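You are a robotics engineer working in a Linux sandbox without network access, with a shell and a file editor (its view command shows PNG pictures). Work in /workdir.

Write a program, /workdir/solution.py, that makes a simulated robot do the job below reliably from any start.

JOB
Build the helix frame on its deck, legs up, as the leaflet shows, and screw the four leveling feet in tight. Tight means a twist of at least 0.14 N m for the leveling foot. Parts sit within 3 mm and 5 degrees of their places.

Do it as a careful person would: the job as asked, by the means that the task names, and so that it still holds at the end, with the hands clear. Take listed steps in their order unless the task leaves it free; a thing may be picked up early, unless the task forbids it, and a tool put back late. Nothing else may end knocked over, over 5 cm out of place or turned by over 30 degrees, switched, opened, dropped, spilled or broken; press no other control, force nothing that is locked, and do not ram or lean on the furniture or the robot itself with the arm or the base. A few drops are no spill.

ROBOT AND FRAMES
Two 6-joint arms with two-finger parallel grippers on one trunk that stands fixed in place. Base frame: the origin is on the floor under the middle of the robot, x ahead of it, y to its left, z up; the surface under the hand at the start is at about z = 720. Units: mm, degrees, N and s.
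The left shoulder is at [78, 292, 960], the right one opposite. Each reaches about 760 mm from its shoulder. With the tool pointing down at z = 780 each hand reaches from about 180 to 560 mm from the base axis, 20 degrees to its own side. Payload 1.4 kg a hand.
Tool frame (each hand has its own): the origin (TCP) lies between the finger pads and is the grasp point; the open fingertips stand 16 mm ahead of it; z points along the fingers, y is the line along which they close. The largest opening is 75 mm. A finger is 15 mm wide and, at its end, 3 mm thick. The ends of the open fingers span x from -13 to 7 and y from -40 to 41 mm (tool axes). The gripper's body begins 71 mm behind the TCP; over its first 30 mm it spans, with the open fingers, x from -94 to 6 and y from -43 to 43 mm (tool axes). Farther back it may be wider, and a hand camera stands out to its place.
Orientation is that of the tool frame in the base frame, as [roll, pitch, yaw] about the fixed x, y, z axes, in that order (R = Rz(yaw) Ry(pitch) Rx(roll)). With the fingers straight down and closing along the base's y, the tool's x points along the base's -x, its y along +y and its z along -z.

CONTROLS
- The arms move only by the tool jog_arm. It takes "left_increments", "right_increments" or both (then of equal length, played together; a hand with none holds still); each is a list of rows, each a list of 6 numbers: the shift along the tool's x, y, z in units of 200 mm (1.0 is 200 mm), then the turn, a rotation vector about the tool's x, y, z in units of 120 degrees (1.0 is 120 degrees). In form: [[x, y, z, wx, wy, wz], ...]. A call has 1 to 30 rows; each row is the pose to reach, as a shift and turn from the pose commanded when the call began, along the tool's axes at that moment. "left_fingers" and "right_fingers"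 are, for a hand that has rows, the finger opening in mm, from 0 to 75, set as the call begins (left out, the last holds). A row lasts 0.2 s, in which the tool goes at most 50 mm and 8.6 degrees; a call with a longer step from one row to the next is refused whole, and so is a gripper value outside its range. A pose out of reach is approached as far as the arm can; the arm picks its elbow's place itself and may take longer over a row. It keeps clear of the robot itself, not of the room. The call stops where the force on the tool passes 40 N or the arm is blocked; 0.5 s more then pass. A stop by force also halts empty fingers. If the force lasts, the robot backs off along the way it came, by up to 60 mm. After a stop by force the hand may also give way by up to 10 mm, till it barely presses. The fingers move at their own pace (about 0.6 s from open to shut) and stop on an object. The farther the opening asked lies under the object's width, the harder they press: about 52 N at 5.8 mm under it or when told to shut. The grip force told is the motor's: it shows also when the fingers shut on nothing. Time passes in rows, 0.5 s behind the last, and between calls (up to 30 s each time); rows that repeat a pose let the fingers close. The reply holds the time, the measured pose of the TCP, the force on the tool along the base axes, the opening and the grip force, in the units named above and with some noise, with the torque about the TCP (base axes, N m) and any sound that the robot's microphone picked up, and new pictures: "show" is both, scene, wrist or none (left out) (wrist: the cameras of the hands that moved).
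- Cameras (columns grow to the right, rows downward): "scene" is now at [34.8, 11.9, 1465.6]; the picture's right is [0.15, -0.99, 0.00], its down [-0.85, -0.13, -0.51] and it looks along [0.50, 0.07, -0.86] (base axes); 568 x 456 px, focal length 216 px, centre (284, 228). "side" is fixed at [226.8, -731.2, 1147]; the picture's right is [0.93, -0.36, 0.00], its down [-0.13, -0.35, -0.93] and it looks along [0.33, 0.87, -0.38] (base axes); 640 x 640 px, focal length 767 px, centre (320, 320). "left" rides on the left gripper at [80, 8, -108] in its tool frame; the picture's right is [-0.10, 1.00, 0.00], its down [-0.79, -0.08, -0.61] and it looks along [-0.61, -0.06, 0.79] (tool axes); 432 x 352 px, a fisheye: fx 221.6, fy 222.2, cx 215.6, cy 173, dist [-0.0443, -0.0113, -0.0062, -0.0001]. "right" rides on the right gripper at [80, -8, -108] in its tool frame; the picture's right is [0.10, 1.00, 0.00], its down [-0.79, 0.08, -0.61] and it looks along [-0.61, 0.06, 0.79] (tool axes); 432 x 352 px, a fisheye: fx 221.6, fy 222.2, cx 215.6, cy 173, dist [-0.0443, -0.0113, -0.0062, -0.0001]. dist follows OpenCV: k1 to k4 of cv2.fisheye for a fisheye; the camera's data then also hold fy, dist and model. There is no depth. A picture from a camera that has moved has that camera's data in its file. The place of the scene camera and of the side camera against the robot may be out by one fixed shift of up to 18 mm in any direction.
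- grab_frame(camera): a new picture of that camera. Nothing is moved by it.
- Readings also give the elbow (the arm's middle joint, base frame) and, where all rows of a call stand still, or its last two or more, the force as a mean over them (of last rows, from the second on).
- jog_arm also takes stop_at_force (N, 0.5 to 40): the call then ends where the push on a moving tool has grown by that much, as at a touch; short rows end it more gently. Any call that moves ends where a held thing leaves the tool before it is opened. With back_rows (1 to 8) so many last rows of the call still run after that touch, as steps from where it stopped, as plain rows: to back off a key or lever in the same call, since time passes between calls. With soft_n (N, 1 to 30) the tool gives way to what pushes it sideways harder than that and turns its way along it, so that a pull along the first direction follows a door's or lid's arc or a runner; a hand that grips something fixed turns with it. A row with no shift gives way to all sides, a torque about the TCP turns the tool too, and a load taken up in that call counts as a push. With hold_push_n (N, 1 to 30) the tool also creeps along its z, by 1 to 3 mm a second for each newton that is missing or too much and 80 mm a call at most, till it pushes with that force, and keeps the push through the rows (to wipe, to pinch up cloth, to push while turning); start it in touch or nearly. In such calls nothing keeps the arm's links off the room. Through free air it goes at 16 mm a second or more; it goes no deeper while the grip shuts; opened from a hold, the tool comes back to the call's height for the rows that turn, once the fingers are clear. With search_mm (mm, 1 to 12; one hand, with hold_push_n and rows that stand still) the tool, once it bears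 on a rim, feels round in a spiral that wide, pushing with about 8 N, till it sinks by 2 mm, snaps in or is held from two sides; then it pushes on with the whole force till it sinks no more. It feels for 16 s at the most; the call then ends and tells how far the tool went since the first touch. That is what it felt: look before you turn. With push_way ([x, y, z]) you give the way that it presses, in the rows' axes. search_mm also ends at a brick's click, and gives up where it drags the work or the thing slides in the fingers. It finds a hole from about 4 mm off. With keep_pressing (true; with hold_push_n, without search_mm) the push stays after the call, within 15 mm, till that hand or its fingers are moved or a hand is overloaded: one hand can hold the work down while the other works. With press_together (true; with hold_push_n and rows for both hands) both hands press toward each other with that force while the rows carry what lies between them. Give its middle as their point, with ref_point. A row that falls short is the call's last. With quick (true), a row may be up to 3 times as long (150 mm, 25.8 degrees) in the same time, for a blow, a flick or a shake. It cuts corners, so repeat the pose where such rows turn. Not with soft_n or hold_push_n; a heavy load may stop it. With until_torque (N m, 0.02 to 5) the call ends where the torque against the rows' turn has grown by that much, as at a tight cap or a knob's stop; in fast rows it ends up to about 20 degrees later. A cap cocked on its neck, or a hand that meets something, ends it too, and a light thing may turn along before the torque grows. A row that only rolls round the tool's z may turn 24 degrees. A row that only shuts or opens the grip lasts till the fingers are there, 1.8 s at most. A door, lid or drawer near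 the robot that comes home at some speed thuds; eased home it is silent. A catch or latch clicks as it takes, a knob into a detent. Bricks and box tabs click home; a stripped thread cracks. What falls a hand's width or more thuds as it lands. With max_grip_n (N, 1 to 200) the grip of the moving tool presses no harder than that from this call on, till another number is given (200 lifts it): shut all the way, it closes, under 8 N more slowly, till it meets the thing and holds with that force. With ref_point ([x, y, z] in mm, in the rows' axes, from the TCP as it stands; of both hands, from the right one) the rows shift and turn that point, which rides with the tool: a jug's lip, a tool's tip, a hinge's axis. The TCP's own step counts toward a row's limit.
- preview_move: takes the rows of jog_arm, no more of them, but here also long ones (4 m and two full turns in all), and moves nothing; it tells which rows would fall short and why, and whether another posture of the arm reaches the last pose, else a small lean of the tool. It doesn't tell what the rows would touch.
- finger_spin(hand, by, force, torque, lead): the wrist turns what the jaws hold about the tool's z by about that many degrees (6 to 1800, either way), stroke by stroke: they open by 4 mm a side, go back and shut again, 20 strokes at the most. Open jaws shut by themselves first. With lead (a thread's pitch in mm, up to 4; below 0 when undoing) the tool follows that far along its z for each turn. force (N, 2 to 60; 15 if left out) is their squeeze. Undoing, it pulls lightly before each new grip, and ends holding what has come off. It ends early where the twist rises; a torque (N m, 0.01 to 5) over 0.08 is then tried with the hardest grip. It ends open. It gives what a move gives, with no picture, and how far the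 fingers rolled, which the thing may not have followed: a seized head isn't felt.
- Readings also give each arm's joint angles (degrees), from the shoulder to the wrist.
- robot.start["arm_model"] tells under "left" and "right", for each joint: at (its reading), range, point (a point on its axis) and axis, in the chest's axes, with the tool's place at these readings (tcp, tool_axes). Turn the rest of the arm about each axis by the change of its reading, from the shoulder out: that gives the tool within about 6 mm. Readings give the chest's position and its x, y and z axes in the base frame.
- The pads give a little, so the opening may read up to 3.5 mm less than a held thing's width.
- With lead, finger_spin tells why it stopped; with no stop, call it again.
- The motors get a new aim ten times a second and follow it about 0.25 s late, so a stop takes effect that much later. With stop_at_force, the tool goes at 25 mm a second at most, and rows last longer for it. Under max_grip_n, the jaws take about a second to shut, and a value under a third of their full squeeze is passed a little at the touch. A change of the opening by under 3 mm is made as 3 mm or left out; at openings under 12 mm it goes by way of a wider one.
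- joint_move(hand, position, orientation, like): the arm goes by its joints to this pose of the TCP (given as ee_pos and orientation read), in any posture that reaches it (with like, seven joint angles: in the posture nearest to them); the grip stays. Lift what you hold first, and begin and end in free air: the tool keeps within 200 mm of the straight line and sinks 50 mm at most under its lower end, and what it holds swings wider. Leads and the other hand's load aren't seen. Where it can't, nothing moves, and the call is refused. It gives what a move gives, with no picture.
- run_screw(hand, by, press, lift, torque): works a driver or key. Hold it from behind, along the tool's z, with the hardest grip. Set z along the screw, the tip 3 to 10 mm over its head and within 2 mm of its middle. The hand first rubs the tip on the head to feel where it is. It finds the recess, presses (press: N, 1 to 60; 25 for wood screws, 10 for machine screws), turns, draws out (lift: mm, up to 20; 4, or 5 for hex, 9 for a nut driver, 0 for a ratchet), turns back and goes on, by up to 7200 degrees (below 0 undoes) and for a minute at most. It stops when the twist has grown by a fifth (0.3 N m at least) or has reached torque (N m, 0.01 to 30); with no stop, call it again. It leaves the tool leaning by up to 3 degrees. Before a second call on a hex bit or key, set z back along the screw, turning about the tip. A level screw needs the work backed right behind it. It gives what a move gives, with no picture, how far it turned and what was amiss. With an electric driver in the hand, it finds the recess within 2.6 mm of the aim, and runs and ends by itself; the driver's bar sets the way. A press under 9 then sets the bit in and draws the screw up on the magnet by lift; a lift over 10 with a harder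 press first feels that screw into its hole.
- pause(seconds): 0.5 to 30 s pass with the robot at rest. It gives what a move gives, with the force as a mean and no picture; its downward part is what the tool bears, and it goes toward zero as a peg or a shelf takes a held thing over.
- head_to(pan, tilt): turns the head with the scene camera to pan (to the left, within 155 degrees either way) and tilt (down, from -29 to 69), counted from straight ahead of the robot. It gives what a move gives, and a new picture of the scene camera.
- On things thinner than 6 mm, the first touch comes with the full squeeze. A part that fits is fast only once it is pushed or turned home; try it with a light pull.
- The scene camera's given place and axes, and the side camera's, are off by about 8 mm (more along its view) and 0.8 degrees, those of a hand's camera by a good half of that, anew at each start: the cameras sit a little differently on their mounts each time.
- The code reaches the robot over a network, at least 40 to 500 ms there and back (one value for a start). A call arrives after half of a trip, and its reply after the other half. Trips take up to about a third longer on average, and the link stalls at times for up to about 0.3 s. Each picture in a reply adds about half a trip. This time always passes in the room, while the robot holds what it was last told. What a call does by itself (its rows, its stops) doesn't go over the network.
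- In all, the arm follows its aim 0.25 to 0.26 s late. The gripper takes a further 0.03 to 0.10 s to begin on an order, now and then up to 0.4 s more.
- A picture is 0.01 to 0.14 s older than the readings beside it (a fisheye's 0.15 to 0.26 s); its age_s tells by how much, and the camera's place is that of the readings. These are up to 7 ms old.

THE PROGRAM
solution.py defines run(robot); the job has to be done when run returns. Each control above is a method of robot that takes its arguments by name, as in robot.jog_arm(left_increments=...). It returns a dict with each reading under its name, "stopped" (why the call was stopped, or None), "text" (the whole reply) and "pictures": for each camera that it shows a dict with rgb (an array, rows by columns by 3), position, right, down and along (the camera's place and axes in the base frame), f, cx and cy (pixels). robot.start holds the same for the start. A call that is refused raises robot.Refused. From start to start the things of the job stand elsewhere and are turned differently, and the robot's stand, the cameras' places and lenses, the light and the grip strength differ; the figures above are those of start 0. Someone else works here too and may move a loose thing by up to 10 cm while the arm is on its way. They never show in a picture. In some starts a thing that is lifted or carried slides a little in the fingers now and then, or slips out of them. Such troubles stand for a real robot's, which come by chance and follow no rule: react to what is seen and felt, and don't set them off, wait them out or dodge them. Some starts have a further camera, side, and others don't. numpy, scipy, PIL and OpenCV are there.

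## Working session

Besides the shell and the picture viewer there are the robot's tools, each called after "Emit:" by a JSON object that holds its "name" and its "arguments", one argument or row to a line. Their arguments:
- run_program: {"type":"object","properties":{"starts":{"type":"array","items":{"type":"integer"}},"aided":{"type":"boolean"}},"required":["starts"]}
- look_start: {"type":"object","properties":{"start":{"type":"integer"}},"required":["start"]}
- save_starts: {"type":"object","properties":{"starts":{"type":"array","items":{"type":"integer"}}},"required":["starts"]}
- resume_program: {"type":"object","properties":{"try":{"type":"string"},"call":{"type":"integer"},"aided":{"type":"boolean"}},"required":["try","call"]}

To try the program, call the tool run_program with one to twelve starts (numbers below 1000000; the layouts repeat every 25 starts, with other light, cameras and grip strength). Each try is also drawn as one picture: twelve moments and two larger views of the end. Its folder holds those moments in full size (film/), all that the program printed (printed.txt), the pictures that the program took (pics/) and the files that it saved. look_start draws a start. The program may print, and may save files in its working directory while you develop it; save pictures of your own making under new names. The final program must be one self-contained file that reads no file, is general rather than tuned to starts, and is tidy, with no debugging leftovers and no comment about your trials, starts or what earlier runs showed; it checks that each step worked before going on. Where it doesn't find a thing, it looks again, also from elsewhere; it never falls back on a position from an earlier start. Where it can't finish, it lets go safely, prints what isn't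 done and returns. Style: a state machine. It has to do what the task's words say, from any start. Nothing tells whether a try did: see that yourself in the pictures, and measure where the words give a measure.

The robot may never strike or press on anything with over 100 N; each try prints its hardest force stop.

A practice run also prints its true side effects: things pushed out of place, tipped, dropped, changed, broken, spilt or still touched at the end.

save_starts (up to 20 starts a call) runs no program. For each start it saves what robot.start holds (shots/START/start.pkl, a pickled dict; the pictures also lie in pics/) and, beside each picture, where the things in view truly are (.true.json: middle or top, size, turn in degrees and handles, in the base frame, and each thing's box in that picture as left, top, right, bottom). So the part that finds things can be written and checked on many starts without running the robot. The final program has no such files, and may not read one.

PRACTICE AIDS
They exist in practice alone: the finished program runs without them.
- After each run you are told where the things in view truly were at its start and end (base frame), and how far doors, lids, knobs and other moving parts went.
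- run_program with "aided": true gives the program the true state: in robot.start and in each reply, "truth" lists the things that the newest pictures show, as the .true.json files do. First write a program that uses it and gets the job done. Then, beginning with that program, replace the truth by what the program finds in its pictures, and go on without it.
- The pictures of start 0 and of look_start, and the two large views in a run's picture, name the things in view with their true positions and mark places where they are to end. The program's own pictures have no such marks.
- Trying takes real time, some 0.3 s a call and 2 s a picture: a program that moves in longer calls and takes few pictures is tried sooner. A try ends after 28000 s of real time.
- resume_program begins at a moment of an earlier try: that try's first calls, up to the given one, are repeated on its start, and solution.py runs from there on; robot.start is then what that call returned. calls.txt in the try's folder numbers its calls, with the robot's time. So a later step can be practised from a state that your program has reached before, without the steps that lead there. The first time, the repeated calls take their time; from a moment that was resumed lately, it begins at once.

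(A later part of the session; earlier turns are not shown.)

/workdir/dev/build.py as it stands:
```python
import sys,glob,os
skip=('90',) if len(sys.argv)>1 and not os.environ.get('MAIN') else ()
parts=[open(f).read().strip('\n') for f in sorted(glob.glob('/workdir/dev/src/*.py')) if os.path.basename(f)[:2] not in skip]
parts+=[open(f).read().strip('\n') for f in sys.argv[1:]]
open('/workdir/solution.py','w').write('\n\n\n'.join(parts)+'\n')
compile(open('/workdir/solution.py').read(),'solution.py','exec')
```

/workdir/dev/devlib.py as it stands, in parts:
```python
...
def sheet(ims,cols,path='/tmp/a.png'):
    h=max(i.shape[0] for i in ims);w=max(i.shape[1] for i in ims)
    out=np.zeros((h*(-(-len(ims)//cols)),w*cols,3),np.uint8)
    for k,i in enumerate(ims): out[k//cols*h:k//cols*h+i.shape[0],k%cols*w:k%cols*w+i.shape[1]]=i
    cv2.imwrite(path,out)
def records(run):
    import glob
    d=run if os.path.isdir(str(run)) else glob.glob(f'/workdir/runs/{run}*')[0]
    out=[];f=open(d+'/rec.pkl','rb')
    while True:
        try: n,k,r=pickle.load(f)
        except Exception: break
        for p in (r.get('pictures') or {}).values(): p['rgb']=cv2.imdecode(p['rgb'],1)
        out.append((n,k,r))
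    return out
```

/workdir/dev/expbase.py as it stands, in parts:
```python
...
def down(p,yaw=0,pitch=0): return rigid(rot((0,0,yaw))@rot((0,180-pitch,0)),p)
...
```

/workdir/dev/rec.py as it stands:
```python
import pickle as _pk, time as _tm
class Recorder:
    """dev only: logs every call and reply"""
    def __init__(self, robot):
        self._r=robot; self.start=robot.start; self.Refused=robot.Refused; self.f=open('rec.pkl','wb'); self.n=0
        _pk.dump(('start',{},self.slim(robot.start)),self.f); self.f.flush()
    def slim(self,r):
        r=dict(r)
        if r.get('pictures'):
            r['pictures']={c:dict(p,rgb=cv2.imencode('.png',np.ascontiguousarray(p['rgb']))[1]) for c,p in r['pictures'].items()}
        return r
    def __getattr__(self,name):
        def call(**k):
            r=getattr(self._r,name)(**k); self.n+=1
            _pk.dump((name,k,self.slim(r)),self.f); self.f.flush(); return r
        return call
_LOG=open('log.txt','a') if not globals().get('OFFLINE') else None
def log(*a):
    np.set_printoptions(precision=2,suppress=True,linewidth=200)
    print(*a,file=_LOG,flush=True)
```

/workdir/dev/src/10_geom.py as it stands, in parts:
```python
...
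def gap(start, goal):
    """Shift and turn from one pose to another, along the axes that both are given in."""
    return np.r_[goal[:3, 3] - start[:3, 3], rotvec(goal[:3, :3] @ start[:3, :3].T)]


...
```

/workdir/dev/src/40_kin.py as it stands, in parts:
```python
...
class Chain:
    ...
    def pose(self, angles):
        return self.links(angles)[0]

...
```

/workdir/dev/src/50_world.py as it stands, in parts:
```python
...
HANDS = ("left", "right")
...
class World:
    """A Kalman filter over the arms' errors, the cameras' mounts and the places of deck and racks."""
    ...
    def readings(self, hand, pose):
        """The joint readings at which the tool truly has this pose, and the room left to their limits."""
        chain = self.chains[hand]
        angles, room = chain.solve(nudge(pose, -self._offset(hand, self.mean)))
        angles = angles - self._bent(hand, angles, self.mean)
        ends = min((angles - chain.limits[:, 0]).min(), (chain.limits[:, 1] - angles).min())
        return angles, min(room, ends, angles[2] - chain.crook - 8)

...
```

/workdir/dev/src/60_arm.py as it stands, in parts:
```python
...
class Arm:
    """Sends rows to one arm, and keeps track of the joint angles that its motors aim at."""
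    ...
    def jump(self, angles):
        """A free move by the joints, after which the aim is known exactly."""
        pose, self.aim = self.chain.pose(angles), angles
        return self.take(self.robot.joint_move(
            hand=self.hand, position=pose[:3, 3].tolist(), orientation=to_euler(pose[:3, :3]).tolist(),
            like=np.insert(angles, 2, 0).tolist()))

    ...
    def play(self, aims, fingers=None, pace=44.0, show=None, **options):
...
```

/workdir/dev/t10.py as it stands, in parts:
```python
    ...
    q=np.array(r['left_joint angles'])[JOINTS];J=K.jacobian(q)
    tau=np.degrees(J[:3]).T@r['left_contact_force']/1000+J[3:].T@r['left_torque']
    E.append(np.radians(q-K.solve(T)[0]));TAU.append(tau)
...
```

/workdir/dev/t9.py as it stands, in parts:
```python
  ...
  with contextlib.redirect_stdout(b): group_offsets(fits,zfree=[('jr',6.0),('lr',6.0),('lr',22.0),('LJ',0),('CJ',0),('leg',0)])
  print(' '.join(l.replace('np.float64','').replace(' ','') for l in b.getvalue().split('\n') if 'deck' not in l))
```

View /tmp/a.png

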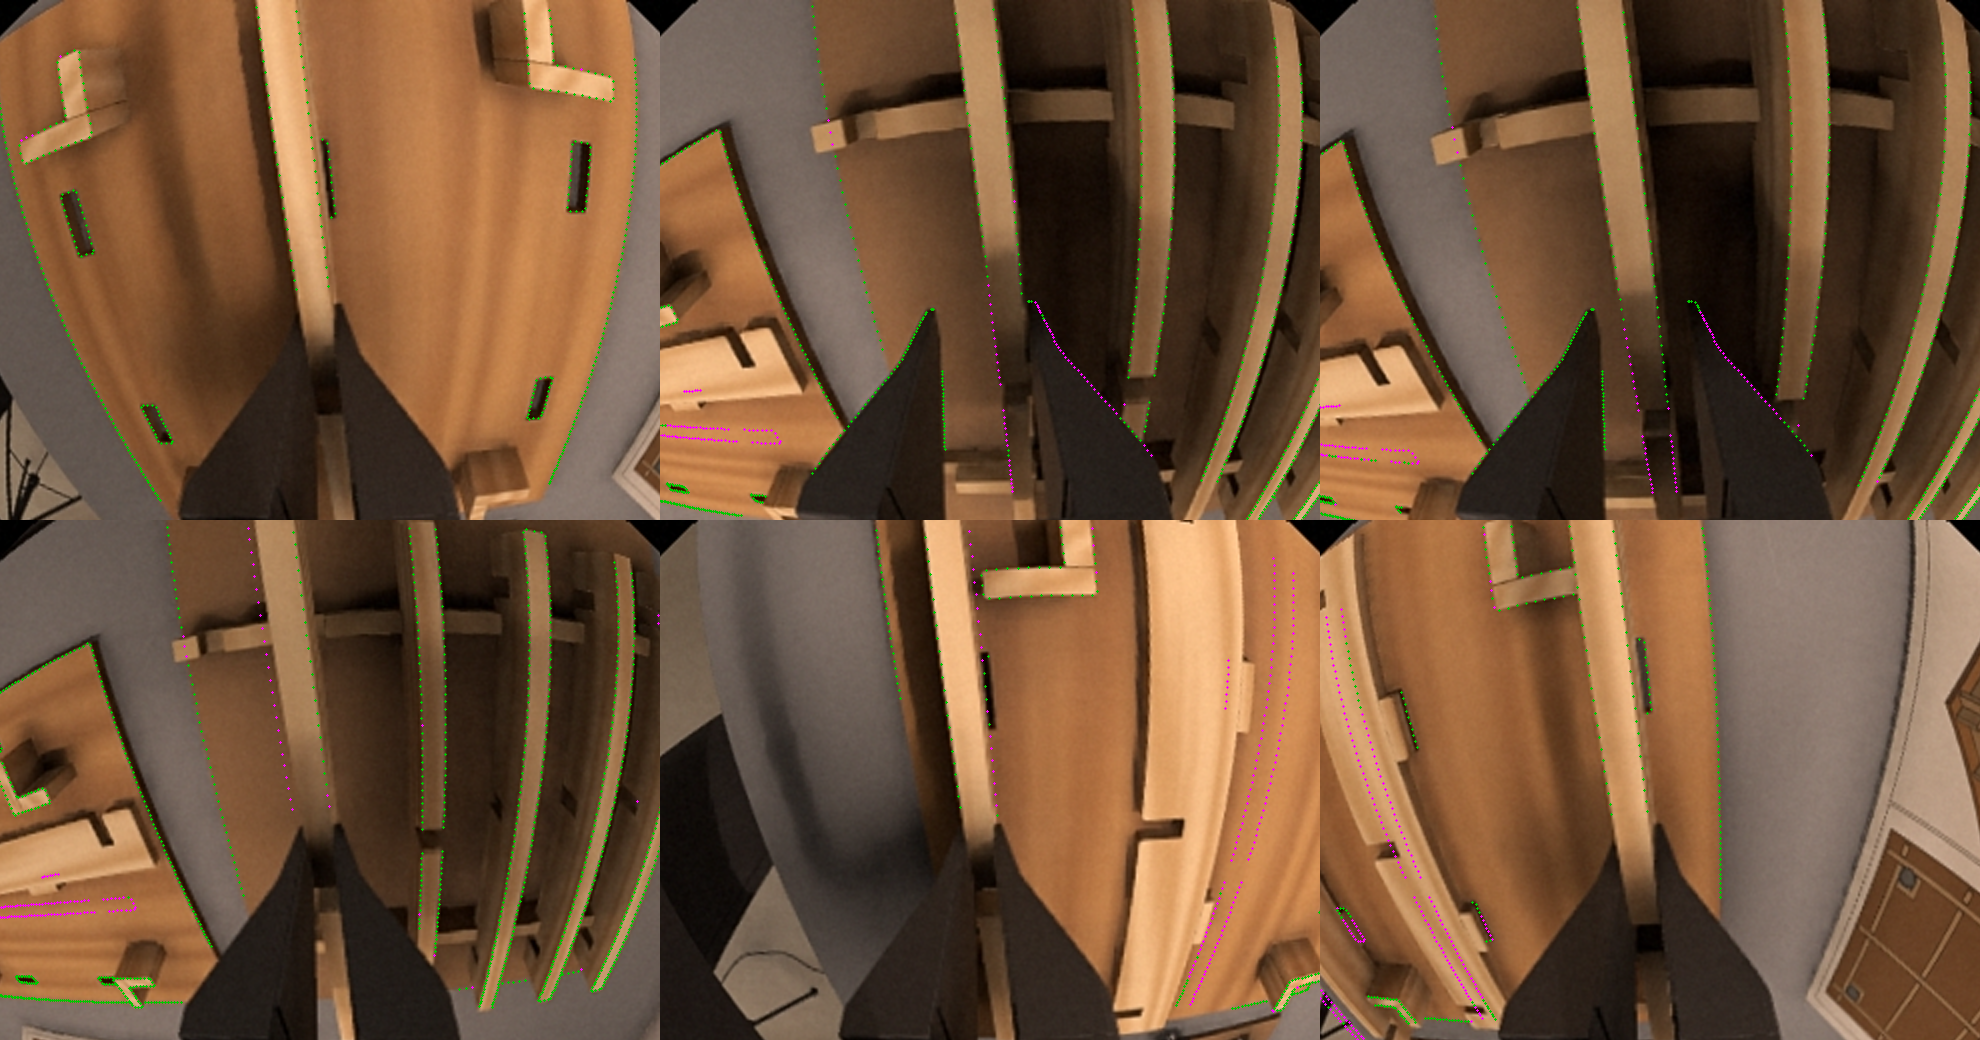

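```bash
cd /workdir/dev; sed 's/np.float64//g' ../runs/006_start6/log.txt | grep -v '^inhand' | cut -c1-220; python3 - <<'E'
from devlib import *
R=records('006_start18')
ims=[cv2.putText(cv2.resize(R[i][2]['pictures']['left']['rgb'][:300,120:330,::-1].copy(),None,fx=2,fy=2,interpolation=2),str(i),(10,30),0,1,(0,255,0),2) for i in (24,25,26,28,30,31,32,34)]
sheet(ims,4)
for i in range(24,34): print(i,R[i][2]['left_contact_force'],R[i][2]['left_torque'],R[i][2]['left_opening'],R[i][2]['left_ee_pos'],[l for l in R[i][2]['text'].split('\n') if not l.startswith(('left','right','clock','chest','head'))])
E
```

```text
4 look left True [  0.99 919.96] innov [-14.59  -0.74   5.18  -3.06  -0.58   0.16] []
5 look left True [   0.98 1430.24] innov [ 1.08 -0.62 -1.1  -0.23 -0.42 -0.32] []
6 look left True [   0.98 1329.  ] innov [ 0.35  0.89 -0.38 -0.02  0.12 -0.11] []
7 look left True [   0.97 1205.03] innov [-0.88  1.01  0.22  0.1   0.07  0.17] [('long', (0.96), 134)]
9 look left True [  0.91 927.44] innov [-1.31  0.22 -0.16 -0.03  0.01  0.1 ] []
9 at joist t 21.6 F [-0.4, 0.2, -0.2] M [0.01, -0.01, 0.03] open 30.0 0.0 lag [-0.02 -0.05  0.07 -0.07  0.01 -0.05] err [-0.28  0.61 -0.28  0.02  0.29  0.19] 
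10 gripped t 23.2 F [-1.3, -0.2, 0.3] M [-0.03, 0.0, 0.04] open 8.2 58.9 lag [-0.   -0.    0.03 -0.11  0.01 -0.04] err [-0.47  0.79 -0.08  0.03  0.31  0.19] 
11 lifted t 25.1 F [-1.6, 0.5, -1.6] M [-0.04, -0.03, -0.02] open 8.2 58.6 lag [-0.04 -0.77 -0.97  0.82  0.1   0.06] err None 
11 look left True [   0.99 1219.34] innov [-0.5   1.32 -4.15  0.1   0.02  0.1 ] [('long', (0.98), 50)]
12 look left True [  0.99 498.68] innov [-0.71 -0.22 -1.77  0.04  0.18  0.17] [('long', (0.96), 49)]
14 look left True [  1.   413.47] innov [-0.66 -0.63 -0.64 -0.2   0.29 -0.04] [('long', (1.0), 51)]
joist vs seat [-2.17 -2.17 11.75 -0.58  0.69 -0.06]
15 look left True [  0.99 400.01] innov [-0.37 -0.12 -0.37 -0.07  0.05  0.01] [('long', (1.0), 51)]
joist vs seat [-0.05  0.71 13.46  0.13  0.02 -0.02]
16 look left True [  0.98 405.01] innov [ 0.05  0.48 -0.31  0.07 -0.01  0.03] [('long', (1.0), 51)]
joist vs seat [-1.12 -0.01 13.3  -0.03 -0.02  0.11]
17 pushed t 59.0 F [-3.3, 0.8, 8.2] M [0.36, -0.02, 0.1] open 8.2 58.8 lag [0. 0. 0. 0. 0. 0.] err [ 1.52  0.58  3.17 -0.57 -3.55 -0.08] 
    ['the left tool went since the first touch: [-0.7, 0.8, -0.9]']
17 look left True [  1.   394.21] innov [ 0.63  0.25  2.45  0.27  0.31 -0.14] [('long', (1.0), 51)]
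joist vs seat [ 0.02  1.54  5.6   3.83 -0.24 -0.22]
18 open t 60.6 F [0.1, -0.4, 0.9] M [0.08, 0.0, -0.01] open 30.0 0.1 lag [-0.08  0.17  0.18 -0.31 -0.75 -0.1 ] err None 
19 look left True [  0.86 562.64] innov [-0.2  -0.06 -4.84 -0.15  0.02  0.01] [('long', (0.42), 43)]
joist vs seat [-0.89  6.65  8.16  4.35  0.27  0.02]
20 look left True [   0.88 1109.42] innov [ 0.27 -0.39  0.72 -0.14  0.01 -0.21] []
21 look left True [  0.85 904.11] innov [-0.2   0.4   0.19  0.   -0.08  0.08] [('long', (0.83), 93)]
23 look left True [  0.82 784.96] innov [-0.6   0.32 -0.07  0.01 -0.08  0.09] []
23 at joist t 73.0 F [0.1, 1.1, -0.2] M [0.02, 0.01, -0.02] open 30.0 0.0 lag [-0.   -0.16 -0.44  0.64  0.01  0.04] err [-3.11  0.97 -8.57 -0.12 -0.04 -0.06] 
24 gripped t 74.5 F [-1.0, 0.2, 0.2] M [-0.01, -0.05, -0.02] open 8.4 59.2 lag [ 0.07 -0.18 -0.4   0.56  0.13  0.03] err [-3.21  1.05 -8.54 -0.22  0.03  0.03] 
25 lifted t 76.4 F [0.0, 0.2, -2.2] M [0.0, -0.04, 0.02] open 8.4 59.3 lag [ 0.04 -1.04 -1.03  1.21  0.05  0.02] err None 
25 look left True [   0.88 1017.04] innov [ 0.33  0.61 -2.88  0.1  -0.05  0.01] [('long', (1.0), 48)]
26 look left True [  0.58 286.28] innov [ 2.32  1.12 -0.17  0.01  0.08  0.03] [('long', (1.0), 48)]
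28 look left True [  0.67 264.55] innov [-0.04  0.06 -0.94 -0.16  0.22 -0.12] [('long', (1.0), 48)]
joist vs seat [-1.82 -0.37 12.43 -0.08  0.44 -0.24]
29 look left True [  0.65 253.06] innov [ 0.27 -0.47 -0.07 -0.08  0.05 -0.06] [('long', (1.0), 48)]
joist vs seat [ 0.21  0.15 11.43 -0.08  0.05  0.02]
30 look left True [  0.71 279.96] innov [-0.3   0.08 -0.3  -0.05  0.04  0.01] [('long', (1.0), 48)]
joist vs seat [-3.39 -2.64 10.68 -0.52  0.42  0.04]
31 pushed t 96.3 F [-0.4, 0.9, 1.4] M [0.16, 0.03, 0.0] open 8.4 59.5 lag [-0.15  0.7   0.35 -1.01 -0.45  0.03] err [ 0.36  0.1   0.39  0.29 -0.34 -0.17] 
31 look left True [  0.63 233.71] innov [ 0.26 -0.34  0.21  0.    0.08  0.  ] [('long', (1.0), 48)]
joist vs seat [ 0.21 -0.15  0.36  0.34  0.31 -0.18]
32 open t 97.9 F [-1.4, 0.5, 0.0] M [0.07, 0.05, -0.04] open 30.4 0.0 lag [-0.17  0.7   0.35 -1.01 -0.45  0.02] err None 
33 look left True [  0.71 535.22] innov [ 0.34  1.07 -2.59 -0.15  0.07  0.09] [('long', (0.98), 154)]
joist vs seat [ 0.31  0.16  1.29  0.18  0.33 -0.18]
34 look left True [   0.9  1109.61] innov [ 0.58 -0.08  1.84 -0.08 -0.16 -0.2 ] []
35 look left True [  0.88 946.26] innov [-0.74  0.17  0.84  0.04 -0.07  0.2 ] [('long', (0.98), 136)]
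37 look left True [  0.83 726.38] innov [ 0.13  0.25  0.48  0.02 -0.07  0.01] []
37 at joist t 111.3 F [-0.9, 0.1, 0.8] M [0.03, 0.01, 0.01] open 30.4 0.2 lag [ 0.01  0.1  -0.02  0.04  0.06 -0.01] err [ 0.71 -0.55  1.93 -0.26 -0.28  0.09] 
38 gripped t 113.0 F [-0.4, -0.3, -0.8] M [-0.01, -0.02, -0.02] open 8.2 59.0 lag [ 0.01  0.11 -0.01  0.03  0.01 -0.02] err [ 0.8  -0.45  2.01 -0.21 -0.29  0.08] 
39 lifted t 114.9 F [1.5, 0.1, -2.3] M [0.01, -0.06, -0.03] open 8.2 59.1 lag [-0.08 -1.34 -0.28  0.68  0.01  0.01] err None 
39 look left True [  0.88 905.84] innov [-0.62  0.15 -2.61  0.06 -0.03  0.14] [('long', (0.94), 49)]
NO ROOM -26.762747271364162 [544.44  21.87 838.26]
40 look left False [  0.2  112.13] innov [0. 0. 0. 0. 0. 0.] [('long', (1.0), 52)]
42 look left False [  0.48 232.68] innov [0. 0. 0. 0. 0. 0.] [('long', (1.0), 52)]
joist vs seat [-33.21 -52.29  -9.87  -3.87   2.39   0.19]
43 look left False [  0.37 183.27] innov [0. 0. 0. 0. 0. 0.] [('long', (1.0), 52)]
joist vs seat [-24.91 -39.74   7.7   -0.33   0.25  -0.38]
44 look left True [  0.61 300.52] innov [-0.53 -1.3   6.91 -0.3  -0.88  0.48] [('long', (1.0), 52)]
joist vs seat [-31.54 -48.65   3.3   -3.1    1.04   0.07]
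45 pushed t 134.3 F [-3.6, 2.2, 6.1] M [-0.13, 0.15, 0.0] open 8.2 58.8 lag [-0.04  5.02 -5.12  2.42 -0.43  0.07] err [-29.25  21.39  11.87  -0.69  -2.14  -0.2 ] 
45 look left False [  0.34 154.48] innov [0. 0. 0. 0. 0. 0.] [('long', (1.0), 52)]
joist vs seat [-20.85 -29.75  12.08   2.15  -0.65  -0.2 ]
46 pushed2 t 151.5 F [0.3, -4.1, 10.3] M [0.15, 0.3, 0.11] open 8.2 58.5 lag [0. 0. 0. 0. 0. 0.] err [-37.46  30.09   6.58  -0.95  -3.09  -0.46] 
    ['the left tool went since the first touch: [0.4, 1.3, -0.2]']
46 look left True [  0.73 350.61] innov [-0.57 -6.27  0.3  -0.63  0.24  0.35] [('long', (1.0), 52)]
joist vs seat [-29.96 -44.34   7.3    2.47  -0.56  -0.01]
47 open t 153.1 F [-0.7, 0.1, 1.1] M [0.0, 0.08, 0.02] open 30.0 0.1 lag [ 0.62 -1.34 -1.72  3.6  -1.21 -0.07] err None 
48 look left True [  0.71 535.55] innov [-0.91 -4.71 -2.32 -0.26  0.23  0.27] [('long', (0.44), 64)]
joist vs seat [-36.45 -43.2  -11.12   3.76   0.14   0.21]
24 [-0.4, 0.0, -0.3] [0.0, 0.0, -0.01] 8.4 [348.3, 318.4, 761.0] []
25 [-0.8, -0.6, -2.5] [0.0, -0.01, -0.03] 8.1 [344.0, 318.2, 821.3] []
26 [0.4, -0.1, -1.7] [-0.03, 0.02, -0.03] 8.1 [276.7, 57.6, 823.8] []
27 [0.5, 1.3, 4.9] [-0.26, 0.04, 0.02] 8.1 [278.1, 56.2, 783.6] []
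28 [-0.9, 2.2, 7.4] [-0.16, 0.09, 0.04] 8.1 [277.9, 56.6, 782.9] []
29 [-0.6, 1.3, 14.3] [-0.13, 0.17, -0.01] 8.1 [278.5, 56.3, 782.0] []
30 [-0.5, 0.4, 20.9] [-0.13, 0.21, -0.04] 8.1 [279.1, 56.8, 781.3] []
31 [-2.2, -0.5, 36.9] [-0.01, 0.3, -0.04] 8.1 [276.8, 59.9, 775.3] []
32 [0.1, 0.3, 8.3] [0.06, 0.09, -0.05] 8.1 [280.3, 56.8, 781.4] ['the left tool went since the first touch: [0.2, 0.1, -0.6]']
33 [0.1, 1.0, 2.1] [0.1, -0.01, 0.0] 30.0 [283.9, 49.5, 775.2] []
```

View /tmp/a.png

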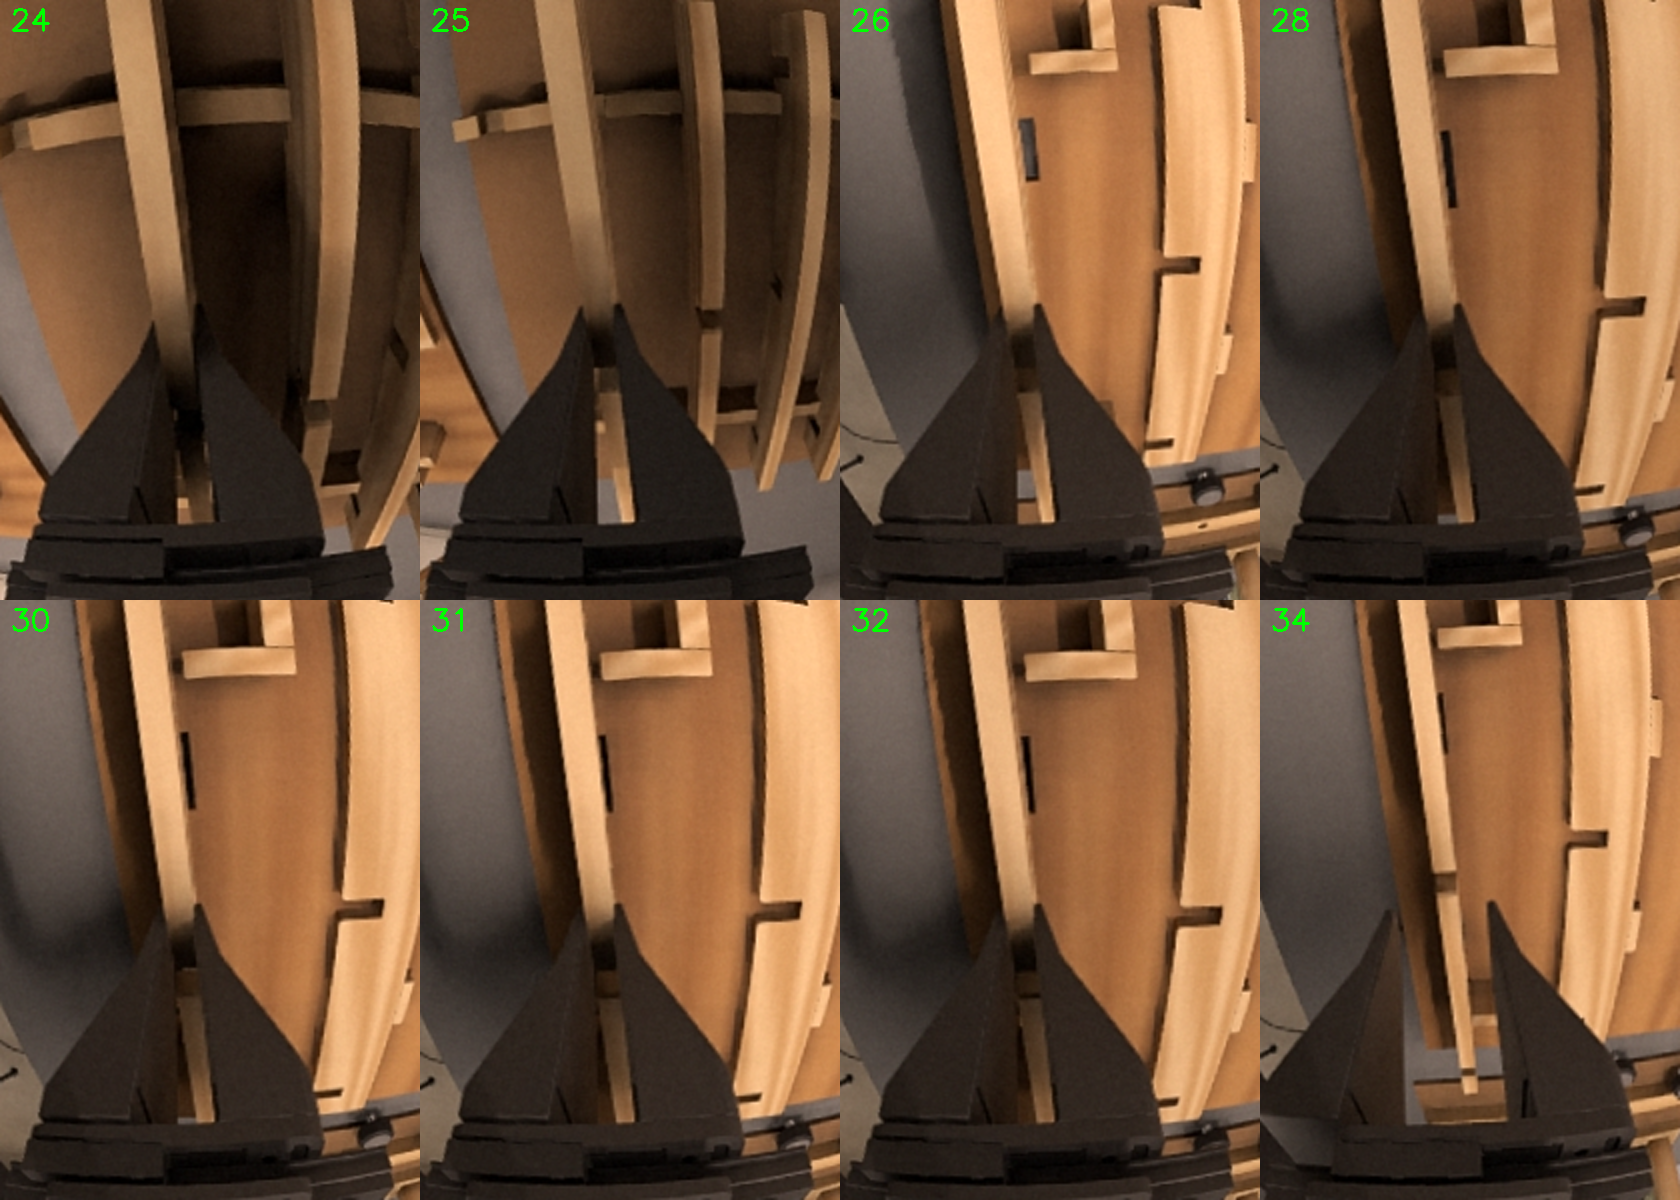

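```bash
cd /workdir/dev; python3 - <<'E'
from devlib import *
R=records('006_start18');S=records('006_start6')
def crop(r,t): return cv2.putText(cv2.resize(r[2]['pictures']['left']['rgb'][:200,130:290,::-1].copy(),None,fx=3,fy=3,interpolation=2),t,(10,30),0,1,(0,255,0),2)
ims=[crop(R[i],'18-%d'%i) for i in (31,34,46,48)]+[crop(S[i],'6-%d'%i) for i in (30,31,33,17)]
sheet(ims,4)
E
```

```text
(no output)
```

View /tmp/a.png

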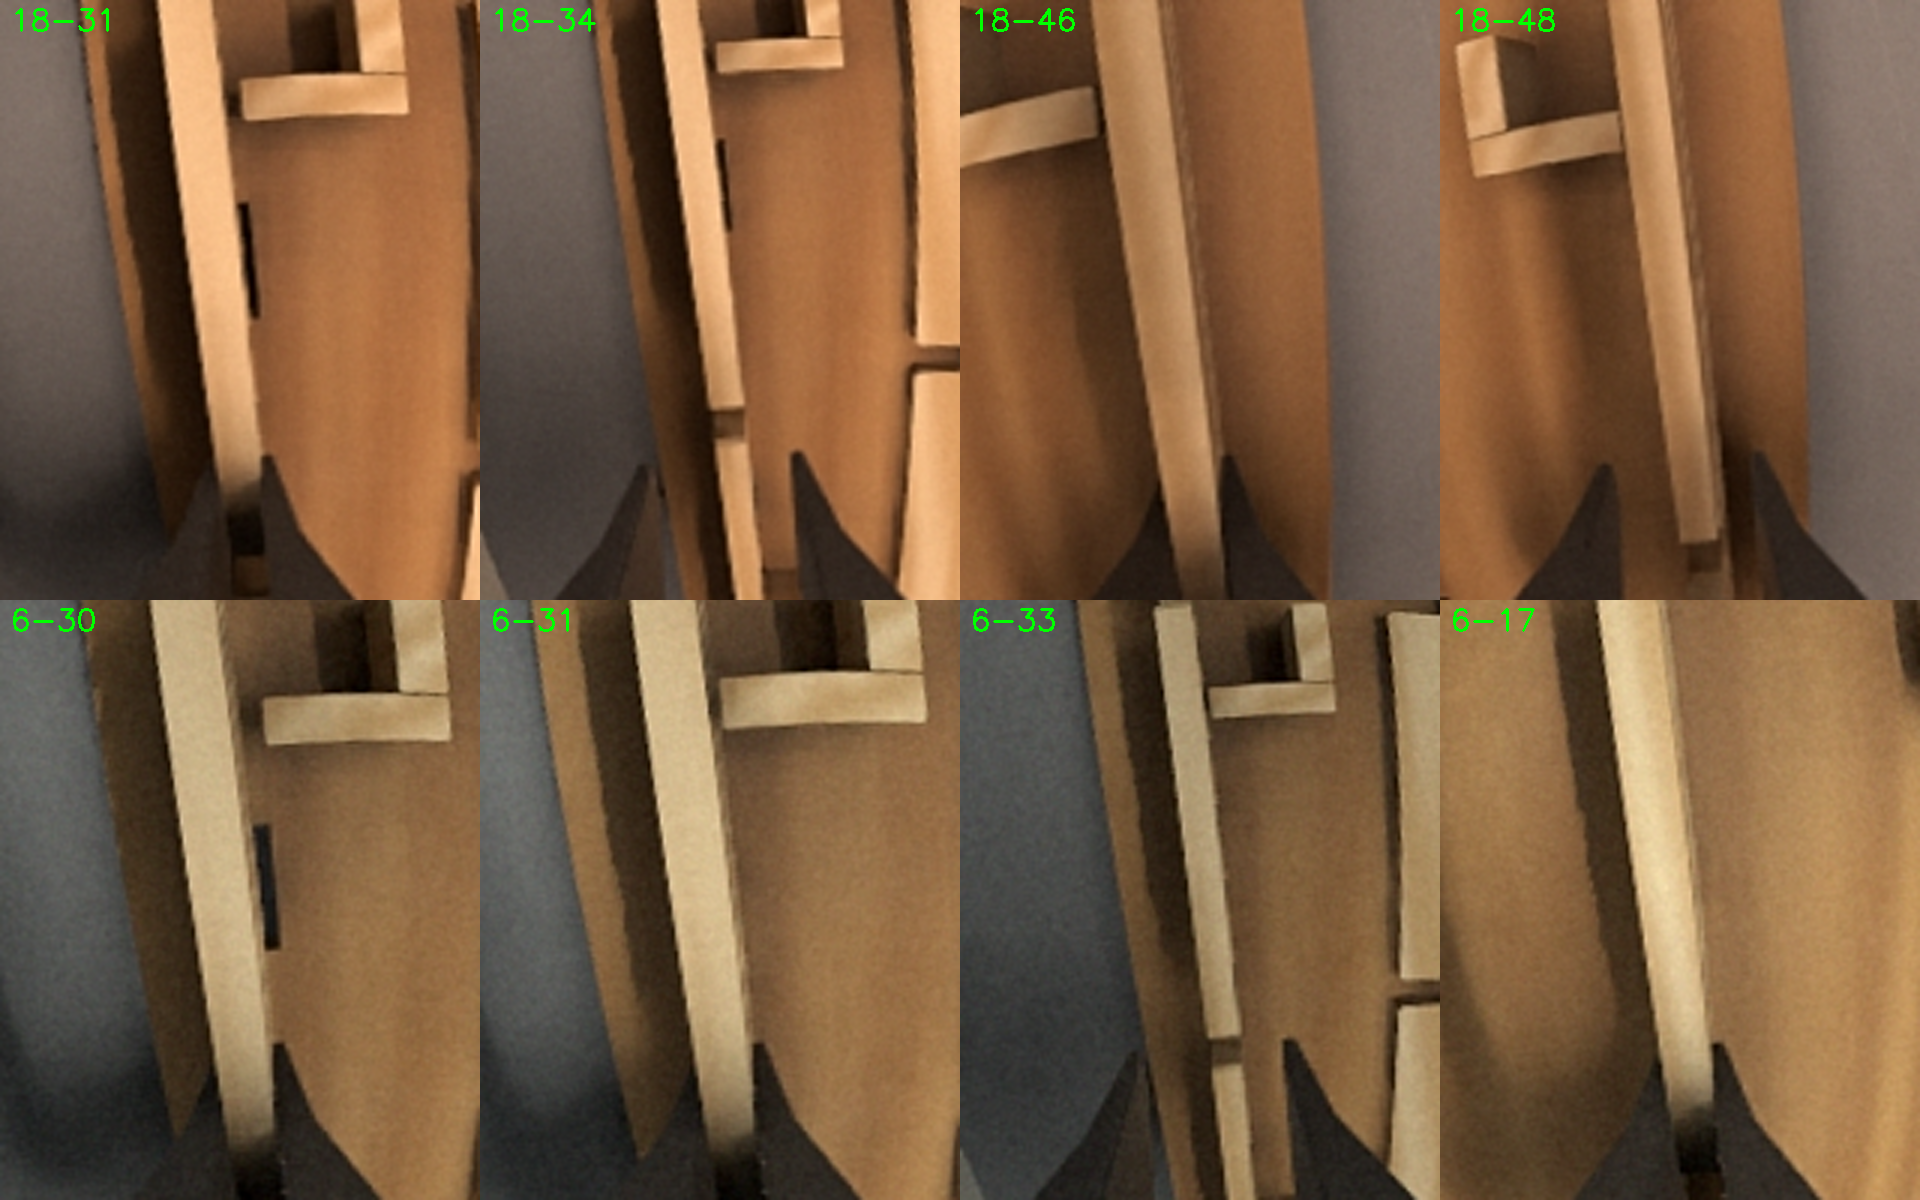

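```bash
cd /workdir/dev; cat > exp3.py <<'E'
def run(robot):
    robot=Recorder(robot);W=World(robot.start);A={h:Arm(robot,W,h) for h in HANDS}
    rng=np.random.default_rng(int(abs(robot.start['left_ee_pos'][0])*10))
    h='left' if rng.random()<.5 else 'right';s=1 if h=='left' else -1;a=A[h];o=A['right' if s>0 else 'left']
    o.jump(W.readings(o.hand,down((270,-s*330,980)))[0])
    q0=W.readings(h,down((rng.uniform(350,470),s*rng.uniform(30,150),900),-s*rng.uniform(0,80)))[0];a.jump(q0)
    B=np.array([.3,1.2,1.1,1.0,.6,.7])
    a.play([q0-2*B]*2)
    for k in list(np.arange(-2,2.1,.34))+list(np.arange(2,-2.1,-.34)):
        a.play([q0+k*B]);log('stair',round(k,2),a.aim-a.angles,a.reply[h+'_contact_force'],a.reply[h+'_torque'])
    for i in range(6):
        for m in range(5):
            q=q0+rng.normal(size=6)*1.5;sg=np.where(q>a.angles,1,-1)
            if m==0: qs=[q+sg*B*1.8*(1-k/10)*(-1)**k for k in range(11)]
            if m==1: qs=[q+sg*B*(1.7-1.1*k/16)*(-1)**k for k in range(16)]+[q]
            if m==2: qs=[q+B*(1.7-1.1*k/16)*(-1)**k*np.array([1,1,-1,1,1,1]) for k in range(16)]+[q]
            if m==3: qs=[q+sg*B*(1.4-.8*k/8)*(-1)**k for k in range(8) for _ in range(2)]+[q]
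            if m==4:
                a.play([q-2.0*B]*1+[q-1.2*B+.4*B*k for k in range(4)]);e=q-a.angles
                qs=[a.aim+e*k/4 for k in range(1,5)]
            a.play(qs);log('m',m,a.angles-q,gap(a.chain.pose(q),a.chain.pose(a.angles)))
E
python3 build.py rec.py expbase.py exp3.py
```

```text
(no output)
```

Emit:
{"name": "run_program", "arguments": {
  "starts": [6,18,2,21]
}}

```text
start 6: the program ran to its end; ended at 136 s after 65 calls; force stops 0; side effects: none; picture: runs/007_start6/film.png
truly, at the start (base frame, mm): frame deck middle [447.0, 3.0, 740.0], turned -91.0 degrees; long joist middle [433.0, 293.0, 751.0], turned 1.0 degrees; cross joist middle [431.0, 419.0, 755.0], turned 1.0 degrees; long joist middle [434.0, 251.0, 751.0], turned 1.0 degrees; cross joist middle [432.0, 377.0, 755.0], turned 1.0 degrees; long joist middle [435.0, 209.0, 751.0], turned 1.0 degrees; cross joist middle [433.0, 335.0, 755.0], turned 1.0 degrees; frame leg middle [311.0, -347.0, 776.0], turned -91.0 degrees; frame leg middle [381.0, -348.0, 776.0], turned -91.0 degrees; frame leg middle [451.0, -350.0, 776.0], turned -91.0 degrees; frame leg middle [521.0, -352.0, 776.0], turned -91.0 degrees; leveling foot middle [331.0, -297.0, 739.0], turned -134.0 degrees; leveling foot middle [324.0, -202.0, 739.0], turned 55.0 degrees; leveling foot middle [538.0, -193.0, 733.0], turned -175.0 degrees; leveling foot middle [485.0, -208.0, 739.0], turned 142.0 degrees; leg rack middle [418.0, -299.0, 731.0], turned -91.0 degrees
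truly, at the end (base frame, mm): frame deck middle [447.0, 3.0, 740.0], turned -91.0 degrees; long joist middle [433.0, 293.0, 751.0], turned 1.0 degrees; cross joist middle [431.0, 419.0, 755.0], turned 1.0 degrees; long joist middle [434.0, 251.0, 751.0], turned 1.0 degrees; cross joist middle [432.0, 377.0, 755.0], turned 1.0 degrees; long joist middle [435.0, 209.0, 751.0], turned 1.0 degrees; cross joist middle [433.0, 335.0, 755.0], turned 1.0 degrees; frame leg middle [311.0, -347.0, 776.0], turned -91.0 degrees; frame leg middle [381.0, -348.0, 776.0], turned -91.0 degrees; frame leg middle [451.0, -350.0, 776.0], turned -91.0 degrees; frame leg middle [521.0, -352.0, 776.0], turned -91.0 degrees; leveling foot middle [331.0, -297.0, 739.0], turned -134.0 degrees; leveling foot middle [324.0, -202.0, 739.0], turned 55.0 degrees; leveling foot middle [538.0, -193.0, 733.0], turned -175.0 degrees; leveling foot middle [485.0, -208.0, 739.0], turned 142.0 degrees; leg rack middle [418.0, -299.0, 731.0], turned -91.0 degrees

start 18: the program ran to its end; ended at 137 s after 65 calls; force stops 0; side effects: none; picture: runs/007_start18/film.png
truly, at the start (base frame, mm): frame deck middle [390.0, 50.0, 740.0], turned -90.0 degrees; long joist middle [371.0, 359.0, 751.0], turned -5.0 degrees; cross joist middle [382.0, 485.0, 755.0], turned -5.0 degrees; long joist middle [368.0, 318.0, 751.0], turned -5.0 degrees; cross joist middle [378.0, 443.0, 755.0], turned -5.0 degrees; long joist middle [364.0, 276.0, 751.0], turned -5.0 degrees; cross joist middle [375.0, 401.0, 755.0], turned -5.0 degrees; frame leg middle [279.0, -315.0, 776.0], turned -87.0 degrees; frame leg middle [349.0, -312.0, 776.0], turned -87.0 degrees; frame leg middle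 [419.0, -308.0, 776.0], turned -87.0 degrees; frame leg middle [488.0, -305.0, 776.0], turned -87.0 degrees; leveling foot middle [275.0, -245.0, 739.0], turned -72.0 degrees; leveling foot middle [408.0, -155.0, 733.0], turned 29.0 degrees; leveling foot middle [363.0, -265.0, 739.0], turned -28.0 degrees; leveling foot middle [479.0, -178.0, 739.0], turned 138.0 degrees; joist rack middle [373.0, 380.0, 734.0], turned -95.0 degrees
truly, at the end (base frame, mm): frame deck middle [390.0, 50.0, 740.0], turned -90.0 degrees; long joist middle [371.0, 359.0, 751.0], turned -5.0 degrees; cross joist middle [382.0, 485.0, 755.0], turned -5.0 degrees; long joist middle [368.0, 318.0, 751.0], turned -5.0 degrees; cross joist middle [378.0, 443.0, 755.0], turned -5.0 degrees; long joist middle [364.0, 276.0, 751.0], turned -5.0 degrees; cross joist middle [375.0, 401.0, 755.0], turned -5.0 degrees; frame leg middle [279.0, -315.0, 776.0], turned -87.0 degrees; frame leg middle [349.0, -312.0, 776.0], turned -87.0 degrees; frame leg middle [419.0, -308.0, 776.0], turned -87.0 degrees; frame leg middle [488.0, -305.0, 776.0], turned -87.0 degrees; leveling foot middle [275.0, -245.0, 739.0], turned -72.0 degrees; leveling foot middle [408.0, -155.0, 733.0], turned 29.0 degrees; leveling foot middle [363.0, -265.0, 739.0], turned -28.0 degrees; leveling foot middle [479.0, -178.0, 739.0], turned 138.0 degrees; leg rack middle [381.0, -260.0, 731.0], turned -87.0 degrees

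start 2: the program ran to its end; ended at 158 s after 65 calls; force stops 0; side effects: none; picture: runs/007_start2/film.png
truly, at the start (base frame, mm): frame deck middle [375.0, -62.0, 740.0], turned -178.0 degrees; long joist middle [379.0, 237.0, 751.0], turned 3.0 degrees; cross joist middle [372.0, 362.0, 755.0], turned 3.0 degrees; long joist middle [382.0, 195.0, 751.0], turned 3.0 degrees; cross joist middle [375.0, 320.0, 755.0], turned 3.0 degrees; long joist middle [384.0, 153.0, 751.0], turned 3.0 degrees; cross joist middle [377.0, 278.0, 755.0], turned 3.0 degrees; frame leg middle [247.0, -393.0, 776.0], turned -103.0 degrees; frame leg middle [315.0, -408.0, 776.0], turned -103.0 degrees; frame leg middle [384.0, -424.0, 776.0], turned -103.0 degrees; frame leg middle [452.0, -439.0, 776.0], turned -103.0 degrees; leveling foot middle [274.0, -257.0, 739.0], turned 176.0 degrees; leveling foot middle [332.0, -358.0, 739.0], turned 28.0 degrees; leveling foot middle [465.0, -376.0, 741.0], turned -23.0 degrees; leveling foot middle [419.0, -271.0, 733.0], turned -7.0 degrees; leg rack middle [361.0, -367.0, 731.0], turned -103.0 degrees
truly, at the end (base frame, mm): frame deck middle [375.0, -62.0, 740.0], turned -178.0 degrees; long joist middle [379.0, 237.0, 751.0], turned 3.0 degrees; cross joist middle [372.0, 362.0, 755.0], turned 3.0 degrees; long joist middle [382.0, 195.0, 751.0], turned 3.0 degrees; cross joist middle [375.0, 320.0, 755.0], turned 3.0 degrees; long joist middle [384.0, 153.0, 751.0], turned 3.0 degrees; cross joist middle [377.0, 278.0, 755.0], turned 3.0 degrees; frame leg middle [247.0, -393.0, 776.0], turned -103.0 degrees; frame leg middle [315.0, -408.0, 776.0], turned -103.0 degrees; frame leg middle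 [384.0, -424.0, 776.0], turned -103.0 degrees; frame leg middle [452.0, -439.0, 776.0], turned -103.0 degrees; leveling foot middle [274.0, -257.0, 739.0], turned 176.0 degrees; leveling foot middle [332.0, -358.0, 739.0], turned 28.0 degrees; leveling foot middle [465.0, -376.0, 741.0], turned -23.0 degrees; leveling foot middle [419.0, -271.0, 733.0], turned -7.0 degrees; joist rack middle [378.0, 258.0, 734.0], turned -87.0 degrees

start 21: the program ran to its end; ended at 157 s after 65 calls; force stops 0; side effects: none; picture: runs/007_start21/film.png
truly, at the start (base frame, mm): frame deck middle [387.0, -85.0, 740.0], turned 171.0 degrees; long joist middle [366.0, 198.0, 751.0], turned 0.0 degrees; cross joist middle [366.0, 324.0, 755.0], turned 0.0 degrees; long joist middle [365.0, 156.0, 751.0], turned 0.0 degrees; cross joist middle [366.0, 282.0, 755.0], turned 0.0 degrees; long joist middle [365.0, 114.0, 751.0], turned 0.0 degrees; cross joist middle [366.0, 240.0, 755.0], turned 0.0 degrees; frame leg middle [259.0, -474.0, 776.0], turned -89.0 degrees; frame leg middle [329.0, -473.0, 776.0], turned -89.0 degrees; frame leg middle [399.0, -472.0, 776.0], turned -89.0 degrees; frame leg middle [469.0, -471.0, 776.0], turned -89.0 degrees; leveling foot middle [304.0, -326.0, 739.0], turned -114.0 degrees; leveling foot middle [393.0, -282.0, 733.0], turned -6.0 degrees; leveling foot middle [404.0, -427.0, 739.0], turned -13.0 degrees; leveling foot middle [492.0, -415.0, 739.0], turned -165.0 degrees; leg rack middle [363.0, -422.0, 731.0], turned -89.0 degrees
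truly, at the end (base frame, mm): frame deck middle [387.0, -85.0, 740.0], turned 171.0 degrees; long joist middle [366.0, 198.0, 751.0], turned 0.0 degrees; cross joist middle [366.0, 324.0, 755.0], turned 0.0 degrees; long joist middle [365.0, 156.0, 751.0], turned 0.0 degrees; cross joist middle [366.0, 282.0, 755.0], turned 0.0 degrees; long joist middle [365.0, 114.0, 751.0], turned 0.0 degrees; cross joist middle [366.0, 240.0, 755.0], turned 0.0 degrees; frame leg middle [259.0, -474.0, 776.0], turned -89.0 degrees; frame leg middle [329.0, -473.0, 776.0], turned -89.0 degrees; frame leg middle [399.0, -472.0, 776.0], turned -89.0 degrees; frame leg middle [469.0, -471.0, 776.0], turned -89.0 degrees; leveling foot middle [304.0, -326.0, 739.0], turned -114.0 degrees; leveling foot middle [393.0, -282.0, 733.0], turned -6.0 degrees; leveling foot middle [404.0, -427.0, 739.0], turned -13.0 degrees; leveling foot middle [492.0, -415.0, 739.0], turned -165.0 degrees; joist rack middle [366.0, 219.0, 734.0], turned -90.0 degrees
```

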